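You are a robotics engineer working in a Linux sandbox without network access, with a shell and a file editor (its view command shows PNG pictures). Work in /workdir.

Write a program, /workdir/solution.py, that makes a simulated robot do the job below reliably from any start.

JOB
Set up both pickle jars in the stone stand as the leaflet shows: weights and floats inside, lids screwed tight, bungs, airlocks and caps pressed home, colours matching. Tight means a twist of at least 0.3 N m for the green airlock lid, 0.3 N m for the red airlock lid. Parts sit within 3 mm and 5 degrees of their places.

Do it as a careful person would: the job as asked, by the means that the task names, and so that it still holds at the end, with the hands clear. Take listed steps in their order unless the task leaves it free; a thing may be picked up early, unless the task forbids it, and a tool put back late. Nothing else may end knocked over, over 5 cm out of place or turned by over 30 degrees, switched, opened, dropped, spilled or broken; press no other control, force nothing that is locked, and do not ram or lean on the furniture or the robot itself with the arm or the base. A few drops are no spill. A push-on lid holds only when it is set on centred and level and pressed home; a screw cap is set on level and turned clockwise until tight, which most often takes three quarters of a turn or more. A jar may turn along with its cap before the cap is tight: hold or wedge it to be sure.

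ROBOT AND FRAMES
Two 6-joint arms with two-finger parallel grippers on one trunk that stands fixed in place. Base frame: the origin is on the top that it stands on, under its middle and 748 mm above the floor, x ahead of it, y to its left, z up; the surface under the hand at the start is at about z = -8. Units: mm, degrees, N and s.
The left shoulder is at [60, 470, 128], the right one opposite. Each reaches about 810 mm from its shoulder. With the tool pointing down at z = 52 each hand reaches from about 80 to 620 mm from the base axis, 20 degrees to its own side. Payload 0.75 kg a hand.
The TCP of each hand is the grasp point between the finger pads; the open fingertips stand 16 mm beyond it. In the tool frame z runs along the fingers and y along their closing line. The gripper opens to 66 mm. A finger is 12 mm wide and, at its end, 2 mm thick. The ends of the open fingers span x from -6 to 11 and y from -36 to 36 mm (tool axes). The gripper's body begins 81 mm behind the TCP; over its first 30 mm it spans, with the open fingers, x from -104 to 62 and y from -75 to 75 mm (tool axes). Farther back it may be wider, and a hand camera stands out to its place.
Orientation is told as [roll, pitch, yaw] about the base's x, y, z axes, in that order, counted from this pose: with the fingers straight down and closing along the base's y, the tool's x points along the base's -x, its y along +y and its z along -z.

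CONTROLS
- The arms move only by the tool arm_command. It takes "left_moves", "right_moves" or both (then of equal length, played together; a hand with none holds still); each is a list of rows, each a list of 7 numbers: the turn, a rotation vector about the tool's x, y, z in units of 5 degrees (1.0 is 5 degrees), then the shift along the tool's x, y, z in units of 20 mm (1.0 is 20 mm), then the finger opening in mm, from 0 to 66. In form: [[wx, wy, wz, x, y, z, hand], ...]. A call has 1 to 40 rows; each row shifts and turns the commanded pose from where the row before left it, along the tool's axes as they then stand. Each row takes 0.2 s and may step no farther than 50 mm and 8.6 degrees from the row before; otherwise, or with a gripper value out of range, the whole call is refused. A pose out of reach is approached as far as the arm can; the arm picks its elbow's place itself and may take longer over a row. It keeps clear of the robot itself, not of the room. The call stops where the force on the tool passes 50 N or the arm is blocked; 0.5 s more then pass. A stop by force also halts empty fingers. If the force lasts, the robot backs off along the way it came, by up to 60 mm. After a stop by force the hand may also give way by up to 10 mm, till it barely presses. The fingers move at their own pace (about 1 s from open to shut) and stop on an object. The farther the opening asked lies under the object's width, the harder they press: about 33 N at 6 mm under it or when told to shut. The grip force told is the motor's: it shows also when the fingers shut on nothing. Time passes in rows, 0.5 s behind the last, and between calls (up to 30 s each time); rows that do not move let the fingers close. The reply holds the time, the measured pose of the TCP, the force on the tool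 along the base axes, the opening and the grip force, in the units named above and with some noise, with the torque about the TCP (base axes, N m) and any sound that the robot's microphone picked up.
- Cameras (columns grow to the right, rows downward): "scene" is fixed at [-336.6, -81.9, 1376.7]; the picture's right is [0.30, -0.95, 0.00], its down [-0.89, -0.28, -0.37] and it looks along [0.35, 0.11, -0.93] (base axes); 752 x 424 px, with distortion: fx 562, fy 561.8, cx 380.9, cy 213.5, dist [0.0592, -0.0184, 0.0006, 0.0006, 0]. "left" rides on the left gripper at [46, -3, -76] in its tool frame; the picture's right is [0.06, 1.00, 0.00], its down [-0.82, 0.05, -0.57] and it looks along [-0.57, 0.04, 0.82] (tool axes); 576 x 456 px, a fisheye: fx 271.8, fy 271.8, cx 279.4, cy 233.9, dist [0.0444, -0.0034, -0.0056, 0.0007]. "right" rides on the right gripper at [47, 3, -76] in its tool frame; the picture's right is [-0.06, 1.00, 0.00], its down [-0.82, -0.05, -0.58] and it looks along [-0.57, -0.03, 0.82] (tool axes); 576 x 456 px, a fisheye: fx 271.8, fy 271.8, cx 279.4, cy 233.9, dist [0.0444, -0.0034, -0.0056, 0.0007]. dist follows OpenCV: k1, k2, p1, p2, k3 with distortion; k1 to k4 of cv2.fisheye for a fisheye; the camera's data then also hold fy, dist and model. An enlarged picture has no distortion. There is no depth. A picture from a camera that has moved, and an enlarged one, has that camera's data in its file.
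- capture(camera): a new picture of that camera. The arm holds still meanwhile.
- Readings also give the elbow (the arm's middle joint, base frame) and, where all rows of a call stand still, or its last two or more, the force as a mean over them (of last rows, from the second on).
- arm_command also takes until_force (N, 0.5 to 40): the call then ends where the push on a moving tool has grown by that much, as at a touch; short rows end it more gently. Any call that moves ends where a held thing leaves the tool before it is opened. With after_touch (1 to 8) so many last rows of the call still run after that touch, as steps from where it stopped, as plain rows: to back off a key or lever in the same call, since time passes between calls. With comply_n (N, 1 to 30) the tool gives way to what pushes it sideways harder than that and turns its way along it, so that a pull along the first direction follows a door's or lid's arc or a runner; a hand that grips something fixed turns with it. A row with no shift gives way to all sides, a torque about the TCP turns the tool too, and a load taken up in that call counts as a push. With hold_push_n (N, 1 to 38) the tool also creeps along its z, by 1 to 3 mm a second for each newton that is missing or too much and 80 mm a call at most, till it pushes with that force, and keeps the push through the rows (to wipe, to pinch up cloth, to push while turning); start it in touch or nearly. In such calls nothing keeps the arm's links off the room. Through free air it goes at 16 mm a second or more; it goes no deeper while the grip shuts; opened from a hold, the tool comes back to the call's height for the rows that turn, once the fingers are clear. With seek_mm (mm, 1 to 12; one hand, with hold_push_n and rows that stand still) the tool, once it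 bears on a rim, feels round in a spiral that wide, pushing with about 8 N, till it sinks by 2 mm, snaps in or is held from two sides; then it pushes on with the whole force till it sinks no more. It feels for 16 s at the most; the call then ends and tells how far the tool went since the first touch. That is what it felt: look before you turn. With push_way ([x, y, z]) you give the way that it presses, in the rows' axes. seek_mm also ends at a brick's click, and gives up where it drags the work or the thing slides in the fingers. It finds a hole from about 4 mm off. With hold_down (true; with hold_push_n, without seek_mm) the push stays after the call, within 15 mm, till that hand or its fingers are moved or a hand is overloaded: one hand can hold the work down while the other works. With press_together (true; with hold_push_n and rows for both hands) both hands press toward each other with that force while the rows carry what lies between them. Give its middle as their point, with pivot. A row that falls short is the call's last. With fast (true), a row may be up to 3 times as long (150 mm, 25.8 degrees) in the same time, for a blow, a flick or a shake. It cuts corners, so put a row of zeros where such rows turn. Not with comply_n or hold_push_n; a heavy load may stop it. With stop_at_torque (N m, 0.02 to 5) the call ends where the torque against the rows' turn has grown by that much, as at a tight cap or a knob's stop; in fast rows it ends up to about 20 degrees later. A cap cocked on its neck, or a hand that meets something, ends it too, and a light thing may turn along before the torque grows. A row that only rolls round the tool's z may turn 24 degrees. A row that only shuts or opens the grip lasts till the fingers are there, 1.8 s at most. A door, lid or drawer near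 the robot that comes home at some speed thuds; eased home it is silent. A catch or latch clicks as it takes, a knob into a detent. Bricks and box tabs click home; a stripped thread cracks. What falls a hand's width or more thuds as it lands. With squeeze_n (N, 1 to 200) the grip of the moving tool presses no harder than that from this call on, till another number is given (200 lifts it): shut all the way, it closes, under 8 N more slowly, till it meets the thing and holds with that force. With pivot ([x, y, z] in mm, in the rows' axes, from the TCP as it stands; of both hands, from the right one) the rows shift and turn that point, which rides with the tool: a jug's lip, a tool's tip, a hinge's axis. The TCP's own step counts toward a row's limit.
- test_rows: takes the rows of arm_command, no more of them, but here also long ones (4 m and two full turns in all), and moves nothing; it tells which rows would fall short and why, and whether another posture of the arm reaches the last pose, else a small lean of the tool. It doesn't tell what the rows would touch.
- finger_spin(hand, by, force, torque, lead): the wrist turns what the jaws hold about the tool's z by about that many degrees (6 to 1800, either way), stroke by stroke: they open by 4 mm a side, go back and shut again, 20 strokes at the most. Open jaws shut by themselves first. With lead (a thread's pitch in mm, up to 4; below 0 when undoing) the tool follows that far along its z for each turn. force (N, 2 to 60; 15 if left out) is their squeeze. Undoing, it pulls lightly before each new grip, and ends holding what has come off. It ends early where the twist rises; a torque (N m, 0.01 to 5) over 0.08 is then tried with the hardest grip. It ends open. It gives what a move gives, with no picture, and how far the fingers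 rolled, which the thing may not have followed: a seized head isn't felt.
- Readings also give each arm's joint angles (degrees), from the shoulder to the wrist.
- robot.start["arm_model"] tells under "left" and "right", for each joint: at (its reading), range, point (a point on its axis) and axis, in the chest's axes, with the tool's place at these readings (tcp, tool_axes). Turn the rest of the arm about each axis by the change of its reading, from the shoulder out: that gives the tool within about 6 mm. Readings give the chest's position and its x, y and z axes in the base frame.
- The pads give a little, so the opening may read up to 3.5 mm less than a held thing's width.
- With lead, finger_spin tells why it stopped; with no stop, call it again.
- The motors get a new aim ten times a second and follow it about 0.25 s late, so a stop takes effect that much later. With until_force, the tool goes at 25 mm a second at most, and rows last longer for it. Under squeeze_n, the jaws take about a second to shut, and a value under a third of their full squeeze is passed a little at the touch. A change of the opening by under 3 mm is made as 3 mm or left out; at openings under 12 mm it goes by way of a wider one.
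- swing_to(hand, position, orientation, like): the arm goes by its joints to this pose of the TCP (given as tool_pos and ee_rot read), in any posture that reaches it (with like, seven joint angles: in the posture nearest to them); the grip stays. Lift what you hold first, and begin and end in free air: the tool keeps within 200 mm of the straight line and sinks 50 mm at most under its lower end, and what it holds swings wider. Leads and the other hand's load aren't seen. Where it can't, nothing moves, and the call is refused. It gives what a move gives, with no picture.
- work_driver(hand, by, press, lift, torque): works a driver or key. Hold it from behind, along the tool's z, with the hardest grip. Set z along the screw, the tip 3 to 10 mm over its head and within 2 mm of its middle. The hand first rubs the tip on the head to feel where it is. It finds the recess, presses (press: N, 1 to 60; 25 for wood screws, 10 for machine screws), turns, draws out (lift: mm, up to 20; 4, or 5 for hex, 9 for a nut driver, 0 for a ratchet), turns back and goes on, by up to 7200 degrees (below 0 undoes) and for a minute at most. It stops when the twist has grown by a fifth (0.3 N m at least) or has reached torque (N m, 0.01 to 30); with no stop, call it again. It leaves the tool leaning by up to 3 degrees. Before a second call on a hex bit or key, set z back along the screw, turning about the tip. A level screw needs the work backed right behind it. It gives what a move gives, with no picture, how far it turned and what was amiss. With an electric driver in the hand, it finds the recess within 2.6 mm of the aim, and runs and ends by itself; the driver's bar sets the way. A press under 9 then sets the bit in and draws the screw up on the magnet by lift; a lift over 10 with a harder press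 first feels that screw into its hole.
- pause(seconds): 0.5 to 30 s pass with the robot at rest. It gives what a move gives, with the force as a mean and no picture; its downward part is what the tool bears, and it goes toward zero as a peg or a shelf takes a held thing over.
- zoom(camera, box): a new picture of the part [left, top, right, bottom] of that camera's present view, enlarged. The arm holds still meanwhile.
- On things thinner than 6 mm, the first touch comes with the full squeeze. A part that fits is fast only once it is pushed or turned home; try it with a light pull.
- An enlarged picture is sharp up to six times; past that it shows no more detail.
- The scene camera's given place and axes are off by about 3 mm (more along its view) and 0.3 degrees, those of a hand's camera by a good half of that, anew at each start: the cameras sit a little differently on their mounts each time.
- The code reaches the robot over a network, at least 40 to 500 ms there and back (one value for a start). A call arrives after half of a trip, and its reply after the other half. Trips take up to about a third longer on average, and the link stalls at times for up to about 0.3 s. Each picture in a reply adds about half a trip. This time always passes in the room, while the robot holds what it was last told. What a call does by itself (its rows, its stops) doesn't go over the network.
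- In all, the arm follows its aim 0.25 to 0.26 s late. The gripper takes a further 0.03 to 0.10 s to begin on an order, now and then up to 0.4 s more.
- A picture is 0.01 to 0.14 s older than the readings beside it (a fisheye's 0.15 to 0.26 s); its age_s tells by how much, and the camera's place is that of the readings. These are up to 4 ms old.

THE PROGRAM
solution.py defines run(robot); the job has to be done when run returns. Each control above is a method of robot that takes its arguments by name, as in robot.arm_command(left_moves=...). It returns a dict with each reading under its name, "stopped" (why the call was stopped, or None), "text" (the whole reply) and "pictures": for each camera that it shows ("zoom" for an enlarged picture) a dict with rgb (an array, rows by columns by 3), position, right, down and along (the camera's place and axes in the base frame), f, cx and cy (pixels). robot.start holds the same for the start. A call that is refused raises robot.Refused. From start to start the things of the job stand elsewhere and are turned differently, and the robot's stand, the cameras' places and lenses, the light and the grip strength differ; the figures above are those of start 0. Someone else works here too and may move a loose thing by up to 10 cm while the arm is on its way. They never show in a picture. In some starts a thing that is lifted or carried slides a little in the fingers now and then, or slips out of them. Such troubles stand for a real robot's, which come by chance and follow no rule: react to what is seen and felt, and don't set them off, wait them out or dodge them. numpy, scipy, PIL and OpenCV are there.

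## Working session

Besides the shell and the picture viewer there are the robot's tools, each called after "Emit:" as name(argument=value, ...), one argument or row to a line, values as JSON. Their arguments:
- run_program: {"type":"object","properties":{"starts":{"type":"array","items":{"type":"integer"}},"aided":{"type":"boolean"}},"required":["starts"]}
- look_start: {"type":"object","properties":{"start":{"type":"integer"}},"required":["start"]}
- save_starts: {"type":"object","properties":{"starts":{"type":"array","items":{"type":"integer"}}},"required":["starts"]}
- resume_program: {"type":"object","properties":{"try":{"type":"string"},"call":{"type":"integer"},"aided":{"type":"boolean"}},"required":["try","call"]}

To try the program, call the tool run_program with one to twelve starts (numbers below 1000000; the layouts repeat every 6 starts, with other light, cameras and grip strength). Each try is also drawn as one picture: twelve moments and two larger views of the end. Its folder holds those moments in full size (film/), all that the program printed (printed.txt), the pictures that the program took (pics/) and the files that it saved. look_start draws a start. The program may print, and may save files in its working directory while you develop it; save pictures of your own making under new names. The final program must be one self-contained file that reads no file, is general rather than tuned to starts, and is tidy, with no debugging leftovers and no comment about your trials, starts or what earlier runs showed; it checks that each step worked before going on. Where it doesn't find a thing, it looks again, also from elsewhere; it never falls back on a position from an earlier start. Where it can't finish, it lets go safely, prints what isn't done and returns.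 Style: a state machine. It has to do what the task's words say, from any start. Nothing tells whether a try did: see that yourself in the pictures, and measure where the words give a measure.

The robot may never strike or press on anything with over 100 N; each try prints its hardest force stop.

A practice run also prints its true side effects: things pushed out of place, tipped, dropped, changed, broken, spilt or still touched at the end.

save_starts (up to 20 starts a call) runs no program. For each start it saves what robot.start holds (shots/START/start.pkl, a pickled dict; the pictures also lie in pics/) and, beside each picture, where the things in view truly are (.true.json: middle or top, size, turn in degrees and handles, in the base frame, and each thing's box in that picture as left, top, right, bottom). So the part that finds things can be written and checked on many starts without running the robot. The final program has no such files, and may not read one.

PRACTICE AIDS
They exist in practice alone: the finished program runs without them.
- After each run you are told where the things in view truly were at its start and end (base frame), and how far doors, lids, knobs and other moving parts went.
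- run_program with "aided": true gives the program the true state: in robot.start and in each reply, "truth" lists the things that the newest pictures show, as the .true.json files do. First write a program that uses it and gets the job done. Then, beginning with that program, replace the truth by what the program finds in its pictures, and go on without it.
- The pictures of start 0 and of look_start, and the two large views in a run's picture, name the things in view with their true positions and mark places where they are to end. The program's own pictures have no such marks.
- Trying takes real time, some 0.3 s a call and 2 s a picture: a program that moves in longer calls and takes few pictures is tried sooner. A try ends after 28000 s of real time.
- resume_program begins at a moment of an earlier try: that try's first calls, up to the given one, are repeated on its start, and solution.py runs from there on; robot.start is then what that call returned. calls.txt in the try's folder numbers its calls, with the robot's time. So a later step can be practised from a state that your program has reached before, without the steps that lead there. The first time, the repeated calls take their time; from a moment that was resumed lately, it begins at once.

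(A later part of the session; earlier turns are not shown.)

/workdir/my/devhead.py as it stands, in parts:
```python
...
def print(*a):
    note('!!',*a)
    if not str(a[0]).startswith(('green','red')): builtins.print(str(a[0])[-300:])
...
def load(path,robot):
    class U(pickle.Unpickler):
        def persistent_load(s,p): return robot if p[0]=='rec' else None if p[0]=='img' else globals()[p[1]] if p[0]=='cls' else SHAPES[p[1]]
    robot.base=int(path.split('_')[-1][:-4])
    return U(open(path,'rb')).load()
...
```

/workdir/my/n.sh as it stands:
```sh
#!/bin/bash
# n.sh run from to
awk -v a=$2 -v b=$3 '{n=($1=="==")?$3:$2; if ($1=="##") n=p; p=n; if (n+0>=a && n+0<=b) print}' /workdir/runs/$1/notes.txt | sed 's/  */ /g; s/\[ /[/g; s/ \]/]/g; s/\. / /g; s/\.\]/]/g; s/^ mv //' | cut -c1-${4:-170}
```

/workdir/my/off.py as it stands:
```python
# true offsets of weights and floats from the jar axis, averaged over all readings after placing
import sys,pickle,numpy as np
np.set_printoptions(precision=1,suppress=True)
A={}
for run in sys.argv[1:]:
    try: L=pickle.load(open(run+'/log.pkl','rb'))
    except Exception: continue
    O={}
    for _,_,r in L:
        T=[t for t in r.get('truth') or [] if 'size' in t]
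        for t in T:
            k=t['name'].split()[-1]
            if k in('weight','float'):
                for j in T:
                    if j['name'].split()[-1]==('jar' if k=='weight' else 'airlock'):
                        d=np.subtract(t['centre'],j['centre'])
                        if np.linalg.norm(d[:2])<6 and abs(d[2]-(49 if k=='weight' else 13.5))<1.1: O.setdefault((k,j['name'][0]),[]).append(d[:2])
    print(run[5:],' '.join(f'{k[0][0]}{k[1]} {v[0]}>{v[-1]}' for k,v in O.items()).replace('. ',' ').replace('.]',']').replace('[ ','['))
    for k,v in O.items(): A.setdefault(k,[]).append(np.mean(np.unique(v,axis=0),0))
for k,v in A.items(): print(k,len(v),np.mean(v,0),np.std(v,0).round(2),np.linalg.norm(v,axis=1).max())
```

Emit:
run_program(
  starts=[69,70,71,72,73,74,75,76,77,78,79,80],
  aided=true,
)

```text
start 69: the program ran to its end; ended at 969 s after 564 calls; force stops 0; side effects: none; picture: runs/034_start69/film.png
truly, at the start (base frame, mm): jar stand middle [223.0, -15.0, 11.0], turned -93.0 degrees; green tomato jar middle [262.0, 217.0, 70.0], turned -86.0 degrees; pickle weight middle [259.0, 327.0, 17.0], turned -86.0 degrees; airlock float middle [69.0, 261.0, 21.0], turned -86.0 degrees; red pepper jar middle [215.0, -189.0, 70.0], turned -88.0 degrees; pickle weight middle [224.0, -299.0, 17.0], turned -88.0 degrees; airlock float middle [28.0, -255.0, 21.0], turned -88.0 degrees; green airlock lid middle [168.0, 210.0, 15.0], turned -86.0 degrees; green bung middle [88.0, 199.0, 15.0], turned -86.0 degrees; green airlock middle [169.0, 325.0, 43.0], turned -86.0 degrees; green airlock cap middle [79.0, 325.0, 10.0], turned -86.0 degrees; red airlock lid middle [120.0, -193.0, 15.0], turned -88.0 degrees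; red bung middle [40.0, -191.0, 15.0], turned -88.0 degrees; red airlock middle [135.0, -307.0, 43.0], turned -88.0 degrees; red airlock cap middle [45.0, -317.0, 10.0], turned -88.0 degrees; pickling leaflet middle [438.0, -36.0, 127.0], turned -101.0 degrees
truly, at the end (base frame, mm): jar stand middle [223.0, -15.0, 11.0], turned -93.0 degrees; green tomato jar middle [226.0, 37.0, 72.0], turned -95.0 degrees; red pepper jar middle [220.0, -67.0, 72.0], turned -95.0 degrees; pickle weight middle [219.0, -68.0, 121.0], turned -149.0 degrees; green airlock lid middle [226.0, 37.0, 136.0], turned -27.0 degrees; green bung middle [226.0, 37.0, 149.0], turned -83.0 degrees; green airlock middle [226.0, 37.0, 177.0], turned -87.0 degrees; green airlock cap middle [226.0, 37.0, 211.0], turned -90.0 degrees; red airlock lid middle [220.0, -67.0, 136.0], turned 59.0 degrees; red bung middle [220.0, -67.0, 149.0], turned -93.0 degrees; red airlock middle [220.0, -67.0, 177.0], turned -91.0 degrees; red airlock cap middle [220.0, -67.0, 211.0], turned -91.0 degrees; tomato board middle [169.0, 265.0, 9.0], turned -86.0 degrees; pepper board middle [127.0, -248.0, 9.0], turned -88.0 degrees; checked towel middle [305.0, -599.0, 16.0], its own corners [[277.0, -590.0, -5.0], [402.0, -549.0, -5.0], [407.0, -639.0, -5.0], [156.0, -691.0, -5.0]], 23% lying open; pickling leaflet middle [438.0, -36.0, 127.0], turned -101.0 degrees
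Both jars are set up.

start 70: the program ran to its end; ended at 845 s after 557 calls; force stops 0; side effects: none; picture: runs/034_start70/film.png
truly, at the start (base frame, mm): jar stand middle [168.0, -22.0, 13.0], turned -82.0 degrees; green tomato jar middle [194.0, 178.0, 72.0], turned -85.0 degrees; pickle weight middle [190.0, 288.0, 19.0], turned -85.0 degrees; airlock float middle [0.0, 220.0, 23.0], turned -85.0 degrees; red pepper jar middle [191.0, -202.0, 72.0], turned -92.0 degrees; pickle weight middle [193.0, -312.0, 19.0], turned -92.0 degrees; airlock float middle [0.0, -254.0, 23.0], turned -92.0 degrees; green airlock lid middle [99.0, 170.0, 17.0], turned -85.0 degrees; green bung middle [20.0, 158.0, 16.0], turned -85.0 degrees; green airlock middle [100.0, 285.0, 44.0], turned -85.0 degrees; green airlock cap middle [10.0, 284.0, 12.0], turned -85.0 degrees; red airlock lid middle [97.0, -199.0, 17.0], turned -92.0 degrees; red bung middle [17.0, -191.0, 16.0], turned -92.0 degrees; red airlock middle [103.0, -314.0, 44.0], turned -92.0 degrees; red airlock cap middle [13.0, -317.0, 12.0], turned -92.0 degrees; pickling leaflet middle [381.0, -1.0, 129.0], turned -91.0 degrees
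truly, at the end (base frame, mm): jar stand middle [168.0, -22.0, 13.0], turned -83.0 degrees; green tomato jar middle [162.0, 30.0, 74.0], turned -84.0 degrees; red pepper jar middle [175.0, -74.0, 74.0], turned -83.0 degrees; pickle weight middle [174.0, -73.0, 123.0], turned -59.0 degrees; green airlock lid middle [162.0, 30.0, 137.0], turned -33.0 degrees; green bung middle [162.0, 30.0, 151.0], turned -93.0 degrees; green airlock middle [162.0, 30.0, 179.0], turned -89.0 degrees; green airlock cap middle [162.0, 30.0, 213.0], turned -88.0 degrees; red airlock lid middle [175.0, -74.0, 137.0], turned 89.0 degrees; red bung middle [175.0, -74.0, 151.0], turned -92.0 degrees; red airlock middle [175.0, -74.0, 179.0], turned -95.0 degrees; red airlock cap middle [175.0, -74.0, 213.0], turned -101.0 degrees; pepper board middle [100.0, -255.0, 11.0], turned -92.0 degrees; tomato board middle [101.0, 226.0, 11.0], turned -85.0 degrees; checked towel middle [325.0, -611.0, 18.0], its own corners [[297.0, -605.0, -3.0], [416.0, -550.0, -3.0], [431.0, -639.0, -3.0], [188.0, -719.0, -3.0]], 23% lying open; pickling leaflet middle [381.0, -1.0, 129.0], turned -91.0 degrees
Both jars are set up.

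start 71: the program ran to its end; ended at 985 s after 629 calls; force stops 0; side effects: none; picture: runs/034_start71/film.png
truly, at the start (base frame, mm): jar stand middle [130.0, -1.0, 11.0], turned -101.0 degrees; green tomato jar middle [227.0, 190.0, 70.0], turned -89.0 degrees; pickle weight middle [231.0, 300.0, 17.0], turned -89.0 degrees; airlock float middle [37.0, 245.0, 21.0], turned -89.0 degrees; red pepper jar middle [210.0, -191.0, 70.0], turned -100.0 degrees; pickle weight middle [197.0, -300.0, 17.0], turned -100.0 degrees; airlock float middle [13.0, -216.0, 21.0], turned -100.0 degrees; green airlock lid middle [133.0, 188.0, 15.0], turned -89.0 degrees; green bung middle [53.0, 182.0, 15.0], turned -89.0 degrees; green airlock middle [141.0, 304.0, 43.0], turned -89.0 degrees; green airlock cap middle [51.0, 308.0, 10.0], turned -89.0 degrees; red airlock lid middle [116.0, -175.0, 15.0], turned -100.0 degrees; red bung middle [38.0, -157.0, 15.0], turned -100.0 degrees; red airlock middle [107.0, -290.0, 43.0], turned -100.0 degrees; red airlock cap middle [17.0, -281.0, 10.0], turned -100.0 degrees; pickling leaflet middle [432.0, -45.0, 127.0], turned -94.0 degrees
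truly, at the end (base frame, mm): jar stand middle [130.0, -2.0, 11.0], turned -101.0 degrees; green tomato jar middle [140.0, 49.0, 72.0], turned -101.0 degrees; pickle weight middle [142.0, 49.0, 121.0], turned -126.0 degrees; red pepper jar middle [121.0, -52.0, 72.0], turned -101.0 degrees; pickle weight middle [120.0, -52.0, 121.0], turned -146.0 degrees; airlock float middle [120.0, -53.0, 191.0], turned -102.0 degrees; green airlock lid middle [140.0, 49.0, 135.0], turned -32.0 degrees; green bung middle [140.0, 49.0, 149.0], turned -119.0 degrees; green airlock middle [140.0, 49.0, 177.0], turned -84.0 degrees; green airlock cap middle [140.0, 49.0, 211.0], turned -88.0 degrees; red airlock lid middle [121.0, -52.0, 135.0], turned -108.0 degrees; red bung middle [121.0, -52.0, 149.0], turned 125.0 degrees; red airlock middle [121.0, -52.0, 177.0], turned -102.0 degrees; red airlock cap middle [121.0, -52.0, 211.0], turned -103.0 degrees; tomato board middle [137.0, 244.0, 9.0], turned -89.0 degrees; pepper board middle [112.0, -230.0, 9.0], turned -100.0 degrees
Both jars are set up.

start 72: the program ran to its end; ended at 892 s after 578 calls; force stops 0; side effects: none; picture: runs/034_start72/film.png
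truly, at the start (base frame, mm): jar stand middle [149.0, 8.0, 9.0], turned -71.0 degrees; green tomato jar middle [254.0, 225.0, 68.0], turned -84.0 degrees; pickle weight middle [248.0, 335.0, 15.0], turned -84.0 degrees; airlock float middle [59.0, 264.0, 19.0], turned -84.0 degrees; red pepper jar middle [267.0, -188.0, 68.0], turned -94.0 degrees; pickle weight middle [264.0, -298.0, 15.0], turned -94.0 degrees; airlock float middle [74.0, -232.0, 19.0], turned -94.0 degrees; green airlock lid middle [159.0, 216.0, 13.0], turned -84.0 degrees; green bung middle [80.0, 203.0, 13.0], turned -84.0 degrees; green airlock middle [158.0, 331.0, 41.0], turned -84.0 degrees; green airlock cap middle [68.0, 329.0, 8.0], turned -84.0 degrees; red airlock lid middle [173.0, -181.0, 13.0], turned -94.0 degrees; red bung middle [93.0, -170.0, 13.0], turned -94.0 degrees; red airlock middle [174.0, -296.0, 41.0], turned -94.0 degrees; red airlock cap middle [84.0, -296.0, 8.0], turned -94.0 degrees; pickling leaflet middle [452.0, 32.0, 125.0], turned -86.0 degrees
truly, at the end (base frame, mm): jar stand middle [149.0, 8.0, 9.0], turned -71.0 degrees; green tomato jar middle [133.0, 57.0, 70.0], turned -73.0 degrees; pickle weight middle [132.0, 58.0, 119.0], turned -137.0 degrees; red pepper jar middle [166.0, -42.0, 70.0], turned -73.0 degrees; pickle weight middle [166.0, -41.0, 119.0], turned -58.0 degrees; airlock float middle [167.0, -42.0, 189.0], turned -96.0 degrees; green airlock lid middle [133.0, 57.0, 134.0], turned -148.0 degrees; green bung middle [133.0, 57.0, 147.0], turned -104.0 degrees; green airlock middle [133.0, 57.0, 176.0], turned -85.0 degrees; green airlock cap middle [133.0, 57.0, 209.0], turned -86.0 degrees; red airlock lid middle [166.0,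 -42.0, 134.0], turned -147.0 degrees; red bung middle [166.0, -42.0, 147.0], turned -74.0 degrees; red airlock middle [166.0, -42.0, 176.0], turned -95.0 degrees; red airlock cap middle [166.0, -42.0, 209.0], turned -96.0 degrees; tomato board middle [159.0, 271.0, 7.0], turned -84.0 degrees; pepper board middle [173.0, -236.0, 7.0], turned -94.0 degrees
Both jars are set up.

start 73: the program ran to its end; ended at 988 s after 630 calls; force stops 1, the hardest at 50 N; side effects: none; picture: runs/034_start73/film.png
truly, at the start (base frame, mm): jar stand middle [158.0, -9.0, 13.0], turned -68.0 degrees; green tomato jar middle [217.0, 181.0, 72.0], turned -87.0 degrees; pickle weight middle [215.0, 291.0, 19.0], turned -87.0 degrees; airlock float middle [24.0, 228.0, 23.0], turned -87.0 degrees; red pepper jar middle [281.0, -193.0, 72.0], turned -86.0 degrees; pickle weight middle [293.0, -302.0, 19.0], turned -86.0 degrees; airlock float middle [95.0, -263.0, 23.0], turned -86.0 degrees; green airlock lid middle [122.0, 175.0, 17.0], turned -87.0 degrees; green bung middle [42.0, 166.0, 16.0], turned -87.0 degrees; green airlock middle [125.0, 291.0, 44.0], turned -87.0 degrees; green airlock cap middle [35.0, 291.0, 12.0], turned -87.0 degrees; red airlock lid middle [186.0, -199.0, 17.0], turned -86.0 degrees; red bung middle [106.0, -199.0, 16.0], turned -86.0 degrees; red airlock middle [203.0, -313.0, 44.0], turned -86.0 degrees; red airlock cap middle [114.0, -325.0, 12.0], turned -86.0 degrees; pickling leaflet middle [430.0, -45.0, 128.0], turned -84.0 degrees
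truly, at the end (base frame, mm): jar stand middle [156.0, -8.0, 13.0], turned -70.0 degrees; green tomato jar middle [137.0, 41.0, 74.0], turned -70.0 degrees; pickle weight middle [138.0, 43.0, 123.0], turned -125.0 degrees; red pepper jar middle [173.0, -58.0, 74.0], turned -70.0 degrees; pickle weight middle [174.0, -56.0, 123.0], turned -145.0 degrees; airlock float middle [173.0, -58.0, 193.0], turned -85.0 degrees; green airlock lid middle [137.0, 41.0, 137.0], turned 171.0 degrees; green bung middle [137.0, 41.0, 151.0], turned -56.0 degrees; green airlock middle [137.0, 41.0, 179.0], turned -80.0 degrees; green airlock cap middle [137.0, 41.0, 213.0], turned -85.0 degrees; red airlock lid middle [173.0, -58.0, 137.0], turned -148.0 degrees; red bung middle [173.0, -58.0, 151.0], turned -88.0 degrees; red airlock middle [173.0, -58.0, 179.0], turned -83.0 degrees; red airlock cap middle [173.0, -58.0, 213.0], turned -86.0 degrees; pepper board middle [194.0, -254.0, 11.0], turned -86.0 degrees; tomato board middle [123.0, 231.0, 11.0], turned -87.0 degrees
Both jars are set up.

start 74: the program ran to its end; ended at 1079 s after 591 calls; force stops 0; side effects: none; picture: runs/034_start74/film.png
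truly, at the start (base frame, mm): jar stand middle [164.0, 13.0, 10.0], turned -69.0 degrees; green tomato jar middle [236.0, 210.0, 69.0], turned -91.0 degrees; pickle weight middle [243.0, 320.0, 16.0], turned -91.0 degrees; airlock float middle [47.0, 270.0, 20.0], turned -91.0 degrees; red pepper jar middle [211.0, -168.0, 69.0], turned -94.0 degrees; pickle weight middle [208.0, -278.0, 16.0], turned -94.0 degrees; airlock float middle [17.0, -211.0, 20.0], turned -94.0 degrees; green airlock lid middle [141.0, 211.0, 14.0], turned -91.0 degrees; green airlock middle [153.0, 326.0, 42.0], turned -91.0 degrees; green airlock cap middle [63.0, 333.0, 9.0], turned -91.0 degrees; red airlock lid middle [117.0, -160.0, 14.0], turned -94.0 degrees; red bung middle [37.0, -149.0, 14.0], turned -94.0 degrees; red airlock middle [118.0, -276.0, 42.0], turned -94.0 degrees; red airlock cap middle [27.0, -275.0, 9.0], turned -94.0 degrees; checked towel middle [288.0, -589.0, 15.0], its own corners [[260.0, -579.0, -6.0], [386.0, -541.0, -6.0], [389.0, -631.0, -6.0], [138.0, -678.0, -6.0]], 23% lying open; tomato board middle [147.0, 266.0, 8.0], turned -91.0 degrees
truly, at the end (base frame, mm): jar stand middle [164.0, 13.0, 10.0], turned -69.0 degrees; green tomato jar middle [145.0, 62.0, 71.0], turned -70.0 degrees; pickle weight middle [145.0, 63.0, 120.0], turned -136.0 degrees; red pepper jar middle [183.0, -36.0, 71.0], turned -70.0 degrees; pickle weight middle [183.0, -35.0, 120.0], turned -55.0 degrees; airlock float middle [184.0, -36.0, 190.0], turned -97.0 degrees; green airlock lid middle [145.0, 62.0, 134.0], turned -34.0 degrees; green bung middle [145.0, 62.0, 148.0], turned -112.0 degrees; green airlock middle [145.0, 62.0, 176.0], turned -90.0 degrees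; green airlock cap middle [146.0, 62.0, 211.0], turned -111.0 degrees; red airlock lid middle [183.0, -36.0, 134.0], turned 47.0 degrees; red bung middle [183.0, -36.0, 148.0], turned -104.0 degrees; red airlock middle [183.0, -36.0, 176.0], turned -95.0 degrees; red airlock cap middle [183.0, -36.0, 210.0], turned -100.0 degrees; tomato board middle [147.0, 266.0, 8.0], turned -91.0 degrees; pepper board middle [118.0, -216.0, 8.0], turned -94.0 degrees
Both jars are set up.

start 75: the program ran to its end; ended at 973 s after 574 calls; force stops 0; side effects: none; picture: runs/034_start75/film.png
truly, at the start (base frame, mm): jar stand middle [223.0, -15.0, 11.0], turned -93.0 degrees; green tomato jar middle [262.0, 217.0, 70.0], turned -86.0 degrees; pickle weight middle [259.0, 327.0, 17.0], turned -86.0 degrees; airlock float middle [69.0, 261.0, 21.0], turned -86.0 degrees; red pepper jar middle [215.0, -189.0, 70.0], turned -88.0 degrees; pickle weight middle [224.0, -299.0, 17.0], turned -88.0 degrees; airlock float middle [28.0, -255.0, 21.0], turned -88.0 degrees; green airlock lid middle [168.0, 210.0, 15.0], turned -86.0 degrees; green bung middle [88.0, 199.0, 15.0], turned -86.0 degrees; green airlock middle [169.0, 325.0, 43.0], turned -86.0 degrees; green airlock cap middle [79.0, 325.0, 10.0], turned -86.0 degrees; red airlock lid middle [120.0, -193.0, 15.0], turned -88.0 degrees; red bung middle [40.0, -191.0, 15.0], turned -88.0 degrees; red airlock middle [135.0, -307.0, 43.0], turned -88.0 degrees; red airlock cap middle [45.0, -317.0, 10.0], turned -88.0 degrees; pickling leaflet middle [438.0, -36.0, 127.0], turned -101.0 degrees
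truly, at the end (base frame, mm): jar stand middle [223.0, -15.0, 11.0], turned -93.0 degrees; green tomato jar middle [225.0, 37.0, 72.0], turned -94.0 degrees; pickle weight middle [224.0, 37.0, 121.0], turned -39.0 degrees; red pepper jar middle [219.0, -68.0, 72.0], turned -94.0 degrees; pickle weight middle [220.0, -66.0, 121.0], turned -148.0 degrees; green airlock lid middle [225.0, 37.0, 136.0], turned -25.0 degrees; green bung middle [225.0, 37.0, 149.0], turned -86.0 degrees; green airlock middle [225.0, 37.0, 177.0], turned -87.0 degrees; green airlock cap middle [225.0, 37.0, 211.0], turned -98.0 degrees; red airlock lid middle [219.0, -68.0, 136.0], turned 58.0 degrees; red bung middle [219.0, -68.0, 149.0], turned -93.0 degrees; red airlock middle [219.0, -68.0, 177.0], turned -90.0 degrees; red airlock cap middle [219.0, -68.0, 211.0], turned -91.0 degrees; tomato board middle [168.0, 265.0, 9.0], turned -86.0 degrees; pepper board middle [127.0, -249.0, 9.0], turned -88.0 degrees; checked towel middle [305.0, -599.0, 16.0], its own corners [[277.0, -590.0, -5.0], [402.0, -549.0, -5.0], [407.0, -639.0, -5.0], [156.0, -691.0, -5.0]], 23% lying open
Both jars are set up.

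start 76: the program ran to its end; ended at 1107 s after 651 calls; force stops 0; side effects: none; picture: runs/034_start76/film.png
truly, at the start (base frame, mm): jar stand middle [168.0, -22.0, 13.0], turned -82.0 degrees; green tomato jar middle [194.0, 178.0, 72.0], turned -85.0 degrees; pickle weight middle [190.0, 288.0, 19.0], turned -85.0 degrees; airlock float middle [0.0, 220.0, 23.0], turned -85.0 degrees; red pepper jar middle [192.0, -202.0, 72.0], turned -92.0 degrees; pickle weight middle [193.0, -312.0, 19.0], turned -92.0 degrees; airlock float middle [0.0, -254.0, 23.0], turned -92.0 degrees; green airlock lid middle [99.0, 170.0, 17.0], turned -85.0 degrees; green bung middle [20.0, 158.0, 16.0], turned -85.0 degrees; green airlock middle [100.0, 285.0, 44.0], turned -85.0 degrees; green airlock cap middle [9.0, 284.0, 12.0], turned -85.0 degrees; red airlock lid middle [97.0, -199.0, 17.0], turned -92.0 degrees; red bung middle [17.0, -191.0, 16.0], turned -92.0 degrees; red airlock middle [103.0, -314.0, 44.0], turned -92.0 degrees; red airlock cap middle [13.0, -317.0, 12.0], turned -92.0 degrees; pickling leaflet middle [381.0, -1.0, 129.0], turned -91.0 degrees
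truly, at the end (base frame, mm): jar stand middle [168.0, -22.0, 13.0], turned -83.0 degrees; green tomato jar middle [161.0, 30.0, 74.0], turned -85.0 degrees; red pepper jar middle [174.0, -74.0, 74.0], turned -83.0 degrees; pickle weight middle [176.0, -72.0, 123.0], turned -57.0 degrees; green airlock lid middle [161.0, 30.0, 137.0], turned -37.0 degrees; green bung middle [161.0, 30.0, 151.0], turned -93.0 degrees; green airlock middle [161.0, 30.0, 179.0], turned -84.0 degrees; green airlock cap middle [161.0, 30.0, 213.0], turned -83.0 degrees; red airlock lid middle [174.0, -74.0, 137.0], turned 127.0 degrees; red bung middle [174.0, -74.0, 151.0], turned -91.0 degrees; red airlock middle [174.0, -74.0, 179.0], turned -98.0 degrees; red airlock cap middle [174.0, -74.0, 213.0], turned -96.0 degrees; tomato board middle [101.0, 225.0, 11.0], turned -86.0 degrees; pepper board middle [100.0, -254.0, 11.0], turned -92.0 degrees; checked towel middle [325.0, -611.0, 18.0], its own corners [[297.0, -605.0, -3.0], [416.0, -550.0, -3.0], [431.0, -639.0, -3.0], [188.0, -719.0, -3.0]], 23% lying open; pickling leaflet middle [381.0, -1.0, 129.0], turned -91.0 degrees
Both jars are set up.

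start 77: the program ran to its end; ended at 897 s after 594 calls; force stops 0; side effects: none; picture: runs/034_start77/film.png
truly, at the start (base frame, mm): jar stand middle [130.0, -1.0, 11.0], turned -101.0 degrees; green tomato jar middle [228.0, 190.0, 70.0], turned -89.0 degrees; pickle weight middle [231.0, 300.0, 17.0], turned -89.0 degrees; airlock float middle [37.0, 245.0, 21.0], turned -89.0 degrees; red pepper jar middle [210.0, -191.0, 70.0], turned -100.0 degrees; pickle weight middle [197.0, -300.0, 17.0], turned -100.0 degrees; airlock float middle [13.0, -216.0, 21.0], turned -100.0 degrees; green airlock lid middle [133.0, 188.0, 15.0], turned -89.0 degrees; green bung middle [53.0, 182.0, 15.0], turned -89.0 degrees; green airlock middle [141.0, 304.0, 43.0], turned -89.0 degrees; green airlock cap middle [51.0, 308.0, 10.0], turned -89.0 degrees; red airlock lid middle [116.0, -175.0, 15.0], turned -100.0 degrees; red bung middle [38.0, -157.0, 15.0], turned -100.0 degrees; red airlock middle [107.0, -290.0, 43.0], turned -100.0 degrees; red airlock cap middle [17.0, -281.0, 10.0], turned -100.0 degrees; pickling leaflet middle [432.0, -45.0, 127.0], turned -94.0 degrees
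truly, at the end (base frame, mm): jar stand middle [130.0, -2.0, 11.0], turned -101.0 degrees; green tomato jar middle [140.0, 50.0, 72.0], turned -102.0 degrees; pickle weight middle [141.0, 49.0, 121.0], turned -127.0 degrees; red pepper jar middle [120.0, -52.0, 72.0], turned -103.0 degrees; pickle weight middle [119.0, -52.0, 121.0], turned -149.0 degrees; airlock float middle [120.0, -52.0, 191.0], turned -103.0 degrees; green airlock lid middle [140.0, 50.0, 135.0], turned -31.0 degrees; green bung middle [140.0, 50.0, 149.0], turned -127.0 degrees; green airlock middle [140.0, 50.0, 177.0], turned -84.0 degrees; green airlock cap middle [140.0, 50.0, 211.0], turned -90.0 degrees; red airlock lid middle [120.0, -52.0, 135.0], turned -108.0 degrees; red bung middle [120.0, -52.0, 149.0], turned 126.0 degrees; red airlock middle [120.0, -52.0, 177.0], turned -103.0 degrees; red airlock cap middle [120.0, -52.0, 211.0], turned -104.0 degrees; tomato board middle [137.0, 244.0, 9.0], turned -89.0 degrees; pepper board middle [112.0, -231.0, 9.0], turned -99.0 degrees
Both jars are set up.

start 78: the program ran to its end; ended at 1047 s after 575 calls; force stops 0; side effects: none; picture: runs/034_start78/film.png
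truly, at the start (base frame, mm): jar stand middle [149.0, 8.0, 9.0], turned -71.0 degrees; green tomato jar middle [254.0, 225.0, 68.0], turned -84.0 degrees; pickle weight middle [248.0, 335.0, 15.0], turned -84.0 degrees; airlock float middle [59.0, 264.0, 19.0], turned -84.0 degrees; red pepper jar middle [267.0, -188.0, 68.0], turned -94.0 degrees; pickle weight middle [264.0, -298.0, 15.0], turned -94.0 degrees; airlock float middle [74.0, -232.0, 19.0], turned -94.0 degrees; green airlock lid middle [159.0, 216.0, 13.0], turned -84.0 degrees; green bung middle [80.0, 203.0, 13.0], turned -84.0 degrees; green airlock middle [158.0, 331.0, 41.0], turned -84.0 degrees; green airlock cap middle [68.0, 329.0, 8.0], turned -84.0 degrees; red airlock lid middle [173.0, -181.0, 13.0], turned -94.0 degrees; red bung middle [93.0, -170.0, 13.0], turned -94.0 degrees; red airlock middle [174.0, -296.0, 41.0], turned -94.0 degrees; red airlock cap middle [84.0, -296.0, 8.0], turned -94.0 degrees; pickling leaflet middle [452.0, 32.0, 125.0], turned -86.0 degrees
truly, at the end (base frame, mm): jar stand middle [149.0, 8.0, 9.0], turned -71.0 degrees; green tomato jar middle [132.0, 56.0, 70.0], turned -71.0 degrees; pickle weight middle [132.0, 55.0, 119.0], turned -126.0 degrees; red pepper jar middle [166.0, -42.0, 70.0], turned -72.0 degrees; pickle weight middle [167.0, -42.0, 119.0], turned -148.0 degrees; green airlock lid middle [132.0, 56.0, 134.0], turned -155.0 degrees; green bung middle [132.0, 56.0, 147.0], turned -92.0 degrees; green airlock middle [132.0, 56.0, 176.0], turned -83.0 degrees; green airlock cap middle [132.0, 56.0, 209.0], turned -82.0 degrees; red airlock lid middle [166.0, -42.0, 134.0], turned -145.0 degrees; red bung middle [166.0, -42.0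, 147.0], turned -74.0 degrees; red airlock middle [166.0, -42.0, 176.0], turned -95.0 degrees; red airlock cap middle [166.0, -42.0, 209.0], turned -96.0 degrees; tomato board middle [159.0, 272.0, 7.0], turned -84.0 degrees; pepper board middle [174.0, -236.0, 7.0], turned -94.0 degrees; checked towel middle [348.0, -580.0, 15.0], its own corners [[319.0, -572.0, -7.0], [441.0, -523.0, -7.0], [452.0, -613.0, -7.0], [206.0, -682.0, -6.0]], 23% lying open
Both jars are set up.

start 79: the program ran to its end; ended at 1168 s after 594 calls; force stops 0; side effects: none; picture: runs/034_start79/film.png
truly, at the start (base frame, mm): jar stand middle [158.0, -9.0, 13.0], turned -68.0 degrees; green tomato jar middle [217.0, 181.0, 72.0], turned -87.0 degrees; pickle weight middle [215.0, 291.0, 19.0], turned -87.0 degrees; airlock float middle [24.0, 228.0, 23.0], turned -87.0 degrees; red pepper jar middle [280.0, -193.0, 72.0], turned -86.0 degrees; pickle weight middle [293.0, -302.0, 19.0], turned -86.0 degrees; airlock float middle [95.0, -263.0, 23.0], turned -86.0 degrees; green airlock lid middle [122.0, 175.0, 17.0], turned -87.0 degrees; green bung middle [42.0, 166.0, 16.0], turned -87.0 degrees; green airlock middle [125.0, 291.0, 44.0], turned -87.0 degrees; green airlock cap middle [35.0, 291.0, 12.0], turned -87.0 degrees; red airlock lid middle [186.0, -199.0, 17.0], turned -86.0 degrees; red bung middle [106.0, -199.0, 16.0], turned -86.0 degrees; red airlock middle [203.0, -313.0, 44.0], turned -86.0 degrees; red airlock cap middle [114.0, -325.0, 12.0], turned -86.0 degrees; pickling leaflet middle [430.0, -45.0, 128.0], turned -84.0 degrees
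truly, at the end (base frame, mm): jar stand middle [158.0, -9.0, 13.0], turned -68.0 degrees; green tomato jar middle [138.0, 39.0, 74.0], turned -69.0 degrees; pickle weight middle [137.0, 39.0, 123.0], turned -123.0 degrees; red pepper jar middle [177.0, -58.0, 74.0], turned -69.0 degrees; pickle weight middle [177.0, -59.0, 123.0], turned -83.0 degrees; green airlock lid middle [138.0, 39.0, 137.0], turned -28.0 degrees; green bung middle [138.0, 39.0, 151.0], turned -64.0 degrees; green airlock middle [138.0, 39.0, 179.0], turned -84.0 degrees; green airlock cap middle [138.0, 39.0, 213.0], turned -86.0 degrees; red airlock lid middle [177.0, -58.0, 137.0], turned -146.0 degrees; red bung middle [177.0, -58.0, 151.0], turned -60.0 degrees; red airlock middle [177.0, -58.0, 179.0], turned -84.0 degrees; red airlock cap middle [177.0, -58.0, 213.0], turned -84.0 degrees; pepper board middle [194.0, -255.0, 11.0], turned -86.0 degrees; tomato board middle [124.0, 231.0, 11.0], turned -87.0 degrees; pickling leaflet middle [430.0, -45.0, 128.0], turned -84.0 degrees
Both jars are set up.

start 80: the program ran to its end; ended at 882 s after 567 calls; force stops 0; side effects: none; picture: runs/034_start80/film.png
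truly, at the start (base frame, mm): jar stand middle [164.0, 13.0, 10.0], turned -69.0 degrees; green tomato jar middle [236.0, 210.0, 69.0], turned -91.0 degrees; pickle weight middle [242.0, 320.0, 16.0], turned -91.0 degrees; airlock float middle [47.0, 270.0, 20.0], turned -91.0 degrees; red pepper jar middle [211.0, -168.0, 69.0], turned -94.0 degrees; pickle weight middle [208.0, -278.0, 16.0], turned -94.0 degrees; airlock float middle [17.0, -211.0, 20.0], turned -94.0 degrees; green airlock lid middle [141.0, 211.0, 14.0], turned -91.0 degrees; green bung middle [61.0, 207.0, 14.0], turned -91.0 degrees; green airlock middle [153.0, 326.0, 42.0], turned -91.0 degrees; green airlock cap middle [63.0, 333.0, 9.0], turned -91.0 degrees; red airlock lid middle [117.0, -160.0, 14.0], turned -94.0 degrees; red bung middle [37.0, -149.0, 14.0], turned -94.0 degrees; red airlock middle [118.0, -276.0, 42.0], turned -94.0 degrees; red airlock cap middle [28.0, -275.0, 9.0], turned -94.0 degrees; pickling leaflet middle [412.0, 0.0, 126.0], turned -99.0 degrees
truly, at the end (base frame, mm): jar stand middle [164.0, 13.0, 10.0], turned -69.0 degrees; green tomato jar middle [146.0, 61.0, 71.0], turned -70.0 degrees; pickle weight middle [145.0, 61.0, 120.0], turned -135.0 degrees; red pepper jar middle [183.0, -36.0, 71.0], turned -70.0 degrees; pickle weight middle [184.0, -35.0, 120.0], turned -56.0 degrees; airlock float middle [183.0, -35.0, 190.0], turned -94.0 degrees; green airlock lid middle [146.0, 61.0, 134.0], turned -30.0 degrees; green bung middle [146.0, 61.0, 148.0], turned -109.0 degrees; green airlock middle [146.0, 61.0, 176.0], turned -96.0 degrees; green airlock cap middle [146.0, 61.0, 210.0], turned -91.0 degrees; red airlock lid middle [183.0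, -36.0, 134.0], turned 5.0 degrees; red bung middle [183.0, -36.0, 148.0], turned -99.0 degrees; red airlock middle [183.0, -36.0, 176.0], turned -95.0 degrees; red airlock cap middle [183.0, -36.0, 210.0], turned -101.0 degrees; tomato board middle [147.0, 266.0, 8.0], turned -91.0 degrees; pepper board middle [117.0, -216.0, 8.0], turned -94.0 degrees
Both jars are set up.
```

```bash
cd /workdir; python3 my/sum.py runs/034_start* | cut -c5-520; python3 my/off.py runs/034_start* | cut -c5-150 | tail -4
```

```text
start69 {'snap': 6} Fmax 32  TRUTH-BAD floatR [218.0, -69.0, 191.0] t0 | turned 543 twist 0.38; turned 545 twist 0.46; red float [-1.9 1.  0.5] t0.6  | 90 weight:F 0.14/1.00 s1.2 c1.0 | setbacks ['90 green weight: it is not where it was']
start70 {'snap': 6} Fmax 33  truth ok | turned 550 twist 0.42; turned 546 twist 0.62 |  | setbacks []
start71 {'snap': 6} Fmax 43 tamptamptamptamptamp truth ok | turned 544 twist 0.49; turned 551 twist 0.46; green bung [0.1 0.1 1.9] t0.1 ; red bung [-0. -0.2 1.8] t0.1  |  | setbacks []
start72 {'snap': 6} Fmax 28  truth ok | turned 549 twist 0.61; turned 550 twist 0.68 | 90 weight:F 0.09/0.93 s0.7 c0.7 | setbacks ['90 green weight: it is not where it was']
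start73 {'snap': 6} Fmax 40 tamptamptamptamp truth ok | turned 547 twist 0.48; turned 548 twist 0.45; red bung [-0.2 0.  1.8] t0.1  | 124 weight:N 0.13/0.35 s2.9 c0.8 | setbacks ['124 red weight: it is not between the fingers']
start74 {'snap': 6} Fmax 31 tamp truth ok | turned 551 twist 0.47; turned 548 twist 0.42 |  | setbacks []
start75 {'snap': 6} Fmax 29  truth ok | turned 544 twist 0.52; turned 554 twist 0.73 |  | setbacks []
start76 {'snap': 6} Fmax 39 tamptamptamptamp TRUTH-BAD weightR [176.0, -72.0, 123.0] t0 | turned 553 twist 0.45; turned 547 twist 0.67; red bung [-0.1 0.1 1.8] t0.1 ; red airlock [0.2 0. 1.8] t0.4  | 96 weight:N 0.16/0.33 s2.8 c1.0; 238 lid:F 0.05/1.00 s0.8 c0.0 | setbacks ['96 green weight: it is not between the fingers', '238 red lid: it is not where it was']
start77 {'snap': 6} Fmax 30 tamptamptamp truth ok | turned 549 twist 0.74; turned 550 twist 0.67; red bung [-0.2 0.  1.9] t0.2 ; red airlock [-0.3 -0.1 2.3] t0.3  |  | setbacks []
start78 {'snap': 6} Fmax 31  truth ok | green jar [-0.2 0.6 1.8] t0.6 ; turned 544 twist 0.54; turned 543 twist 0.41 | 38 jar:F 0.22/0.92 s2.8 c0.8; 45 jar:F 0.34/1.00 s2.3 c1.0 | setbacks ['38 green jar: it sits wrongly between the fingers', '45 green jar: it is not where it was']
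start79 {'snap': 6} Fmax 28  truth ok | turned 544 twist 0.42; turned 545 twist 0.40 | 131 weight:F 0.06/0.92 s0.8 c0.9 | setbacks ['131 red weight: it is not where it was', '503 red float: it does not sit right', '520 red float: it does not sit right']
start80 {'snap': 6} Fmax 32  truth ok | turned 544 twist 0.53; turned 544 twist 0.57 |  | setbacks ['64 red jar: the hand was stopped on its way']
ight', 'g') 12 [-0.  -0.1] [0.6 0.5] 1.25
ight', 'r') 12 [0.1 0.2] [0.7 0.7] 1.8027756377319946
oat', 'g') 12 [-0.2 -0.1] [0.6 0.3] 1.3743685418725535
oat', 'r') 12 [ 0.1 -0.2] [0.9 0.6] 2.42670329642684
```

```bash
cd /workdir; cat > my/drift.py <<'E'
# calls in which a weight/float moves >=1.9 mm relative to its jar
import sys,pickle,numpy as np,collections
C=collections.Counter()
for run in sys.argv[1:]:
    L=pickle.load(open(run+'/log.pkl','rb')); S=[(int(l.split()[2]),' '.join(l.split()[3:6])) for l in open(run+'/notes.txt') if l.startswith('==')]
    P={}; out=[]
    for n,(_,_,r) in enumerate(L):
        T=[t for t in r.get('truth') or [] if 'size' in t]
        for t in T:
            k=t['name'].split()[-1]
            if k in('weight','float'):
                for j in T:
                    if j['name'].split()[-1]==('lid' if k=='weight' else 'airlock'):
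                        d=np.subtract(t['centre'],j['centre'])
                        if np.linalg.norm(d[:2])<6 and abs(d[2]-(-17 if k=='weight' else 13.5))<(3.6 if k=='weight' else 1.1):
                            key=k+j['name'][0]
                            if key in P and np.linalg.norm(d[:2]-P[key])>1.9:
                                st=[s for m,s in S if m<n][-1]; out.append(f'{n} {st} {P[key].astype(int)}>{d[:2].astype(int)}'); C[k,*st.split()[::2]]+=1
                            P[key]=d[:2]
    if out: print(run[5:],'; '.join(out))
print(C)
E
python3 my/drift.py runs/03[034]_start* | cut -c1-200; grep -n "force" runs/034_start73/notes.txt | cut -c1-200; my/n.sh 034_start79 492 503 120
```

```text
030_start50 308 release green bung [1 1]>[-1  0]
030_start56 233 screw red lid [2 0]>[0 0]; 239 screw red lid [1 0]>[-1  0]
030_start58 576 press red cap [0 1]>[-2  0]
030_start59 165 screw green lid [ 0 -1]>[2 0]; 529 release green float [ 1 -1]>[ 3 -1]; 561 recover green float [1 0]>[-1  2]
033_start59 180 tighten green lid [ 0 -1]>[-2 -1]
033_start61 243 screw red lid [2 0]>[-1  0]
033_start63 246 screw red lid [ 1 -1]>[-1 -1]
033_start64 241 screw red lid [2 1]>[0 0]
033_start66 236 screw red lid [-1  1]>[-2 -1]
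033_start68 314 release green bung [-2  0]>[1 0]
034_start73 193 screw green lid [ 1 -1]>[0 1]; 373 release red bung [0 1]>[-2 -1]; 487 tamp red airlock [-2 -2]>[-2  0]; 489 tamp red airlock [-1  1]>[0 3]
034_start76 377 release red bung [0 0]>[2 1]
Counter({('weight', 'screw', 'lid'): 8, ('weight', 'release', 'bung'): 4, ('weight', 'tamp', 'airlock'): 2, ('weight', 'press', 'cap'): 1, ('float', 'release', 'float'): 1, ('weight', 'recover', 'floa
424:    mv 370 r 1 sock [-0.7 -1.3 13.5] tilt 0.1 yaw 88 F [0. 1. 7.] T 0.03 op 23.2 [173. -57. 152. -86.   1.]  stopped in row 3 (right hand): the force on the tool passed its limit 
492 r 2 sock [0.7 0.2 70.5] tilt 1.1 yaw 91 F [0 3 4] T 0.00 op 21.4 [178 -58 230 -85 1] 
493 r 3 sock [-0.3 0.2 64.7] tilt 0.1 yaw 91 F [4 14 5] T -0.01 op 21.4 [177 -59 224 -84 0] 
494 r 4 sock [-0.5 -0 53] tilt 0.1 yaw 91 F [3 8 3] T 0.00 op 21.4 [176 -59 213 -85 0] 
495 r 2 sock [0.4 1 47.8] tilt 0.1 yaw 91 F [-0 4 5] T 0.01 op 21.4 [177 -58 208 -85 0] 
 look 496 airlock:T 0.83/0.62 s2.7 float:T 0.91/0.62 s0.4
== call 496 fasten red float t 996.4
== call 496 release red float t 996.4
497 r 0 [182.7 -57.2 233.2] yaw 91 F [1 -1 6] T 0.04 op 33.3 [178 -58 193 -84 1] 
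498 r 4 [182.5 -57.3 266] yaw 91 F [-3 -11 -8] T 0.04 op 33.7 [180 -57 193 -84 0] 
== call 498 check red float t 1001.9
 look 499 stand:T 0.92/0.35 s1.3
 look 500 float:T 0.99/0.62 s0.5
501 r 3 [183.7 -31.6 279.6] yaw 90 F [-4 -14 -8] T 0.00 op 33.7 [180 -57 193 -84 0] 
 look 502 stand:T 0.97/0.45 s0.8
 look 503 float:T 0.99/0.94 s0.6
== call 503 recover red float t 1005.7
```

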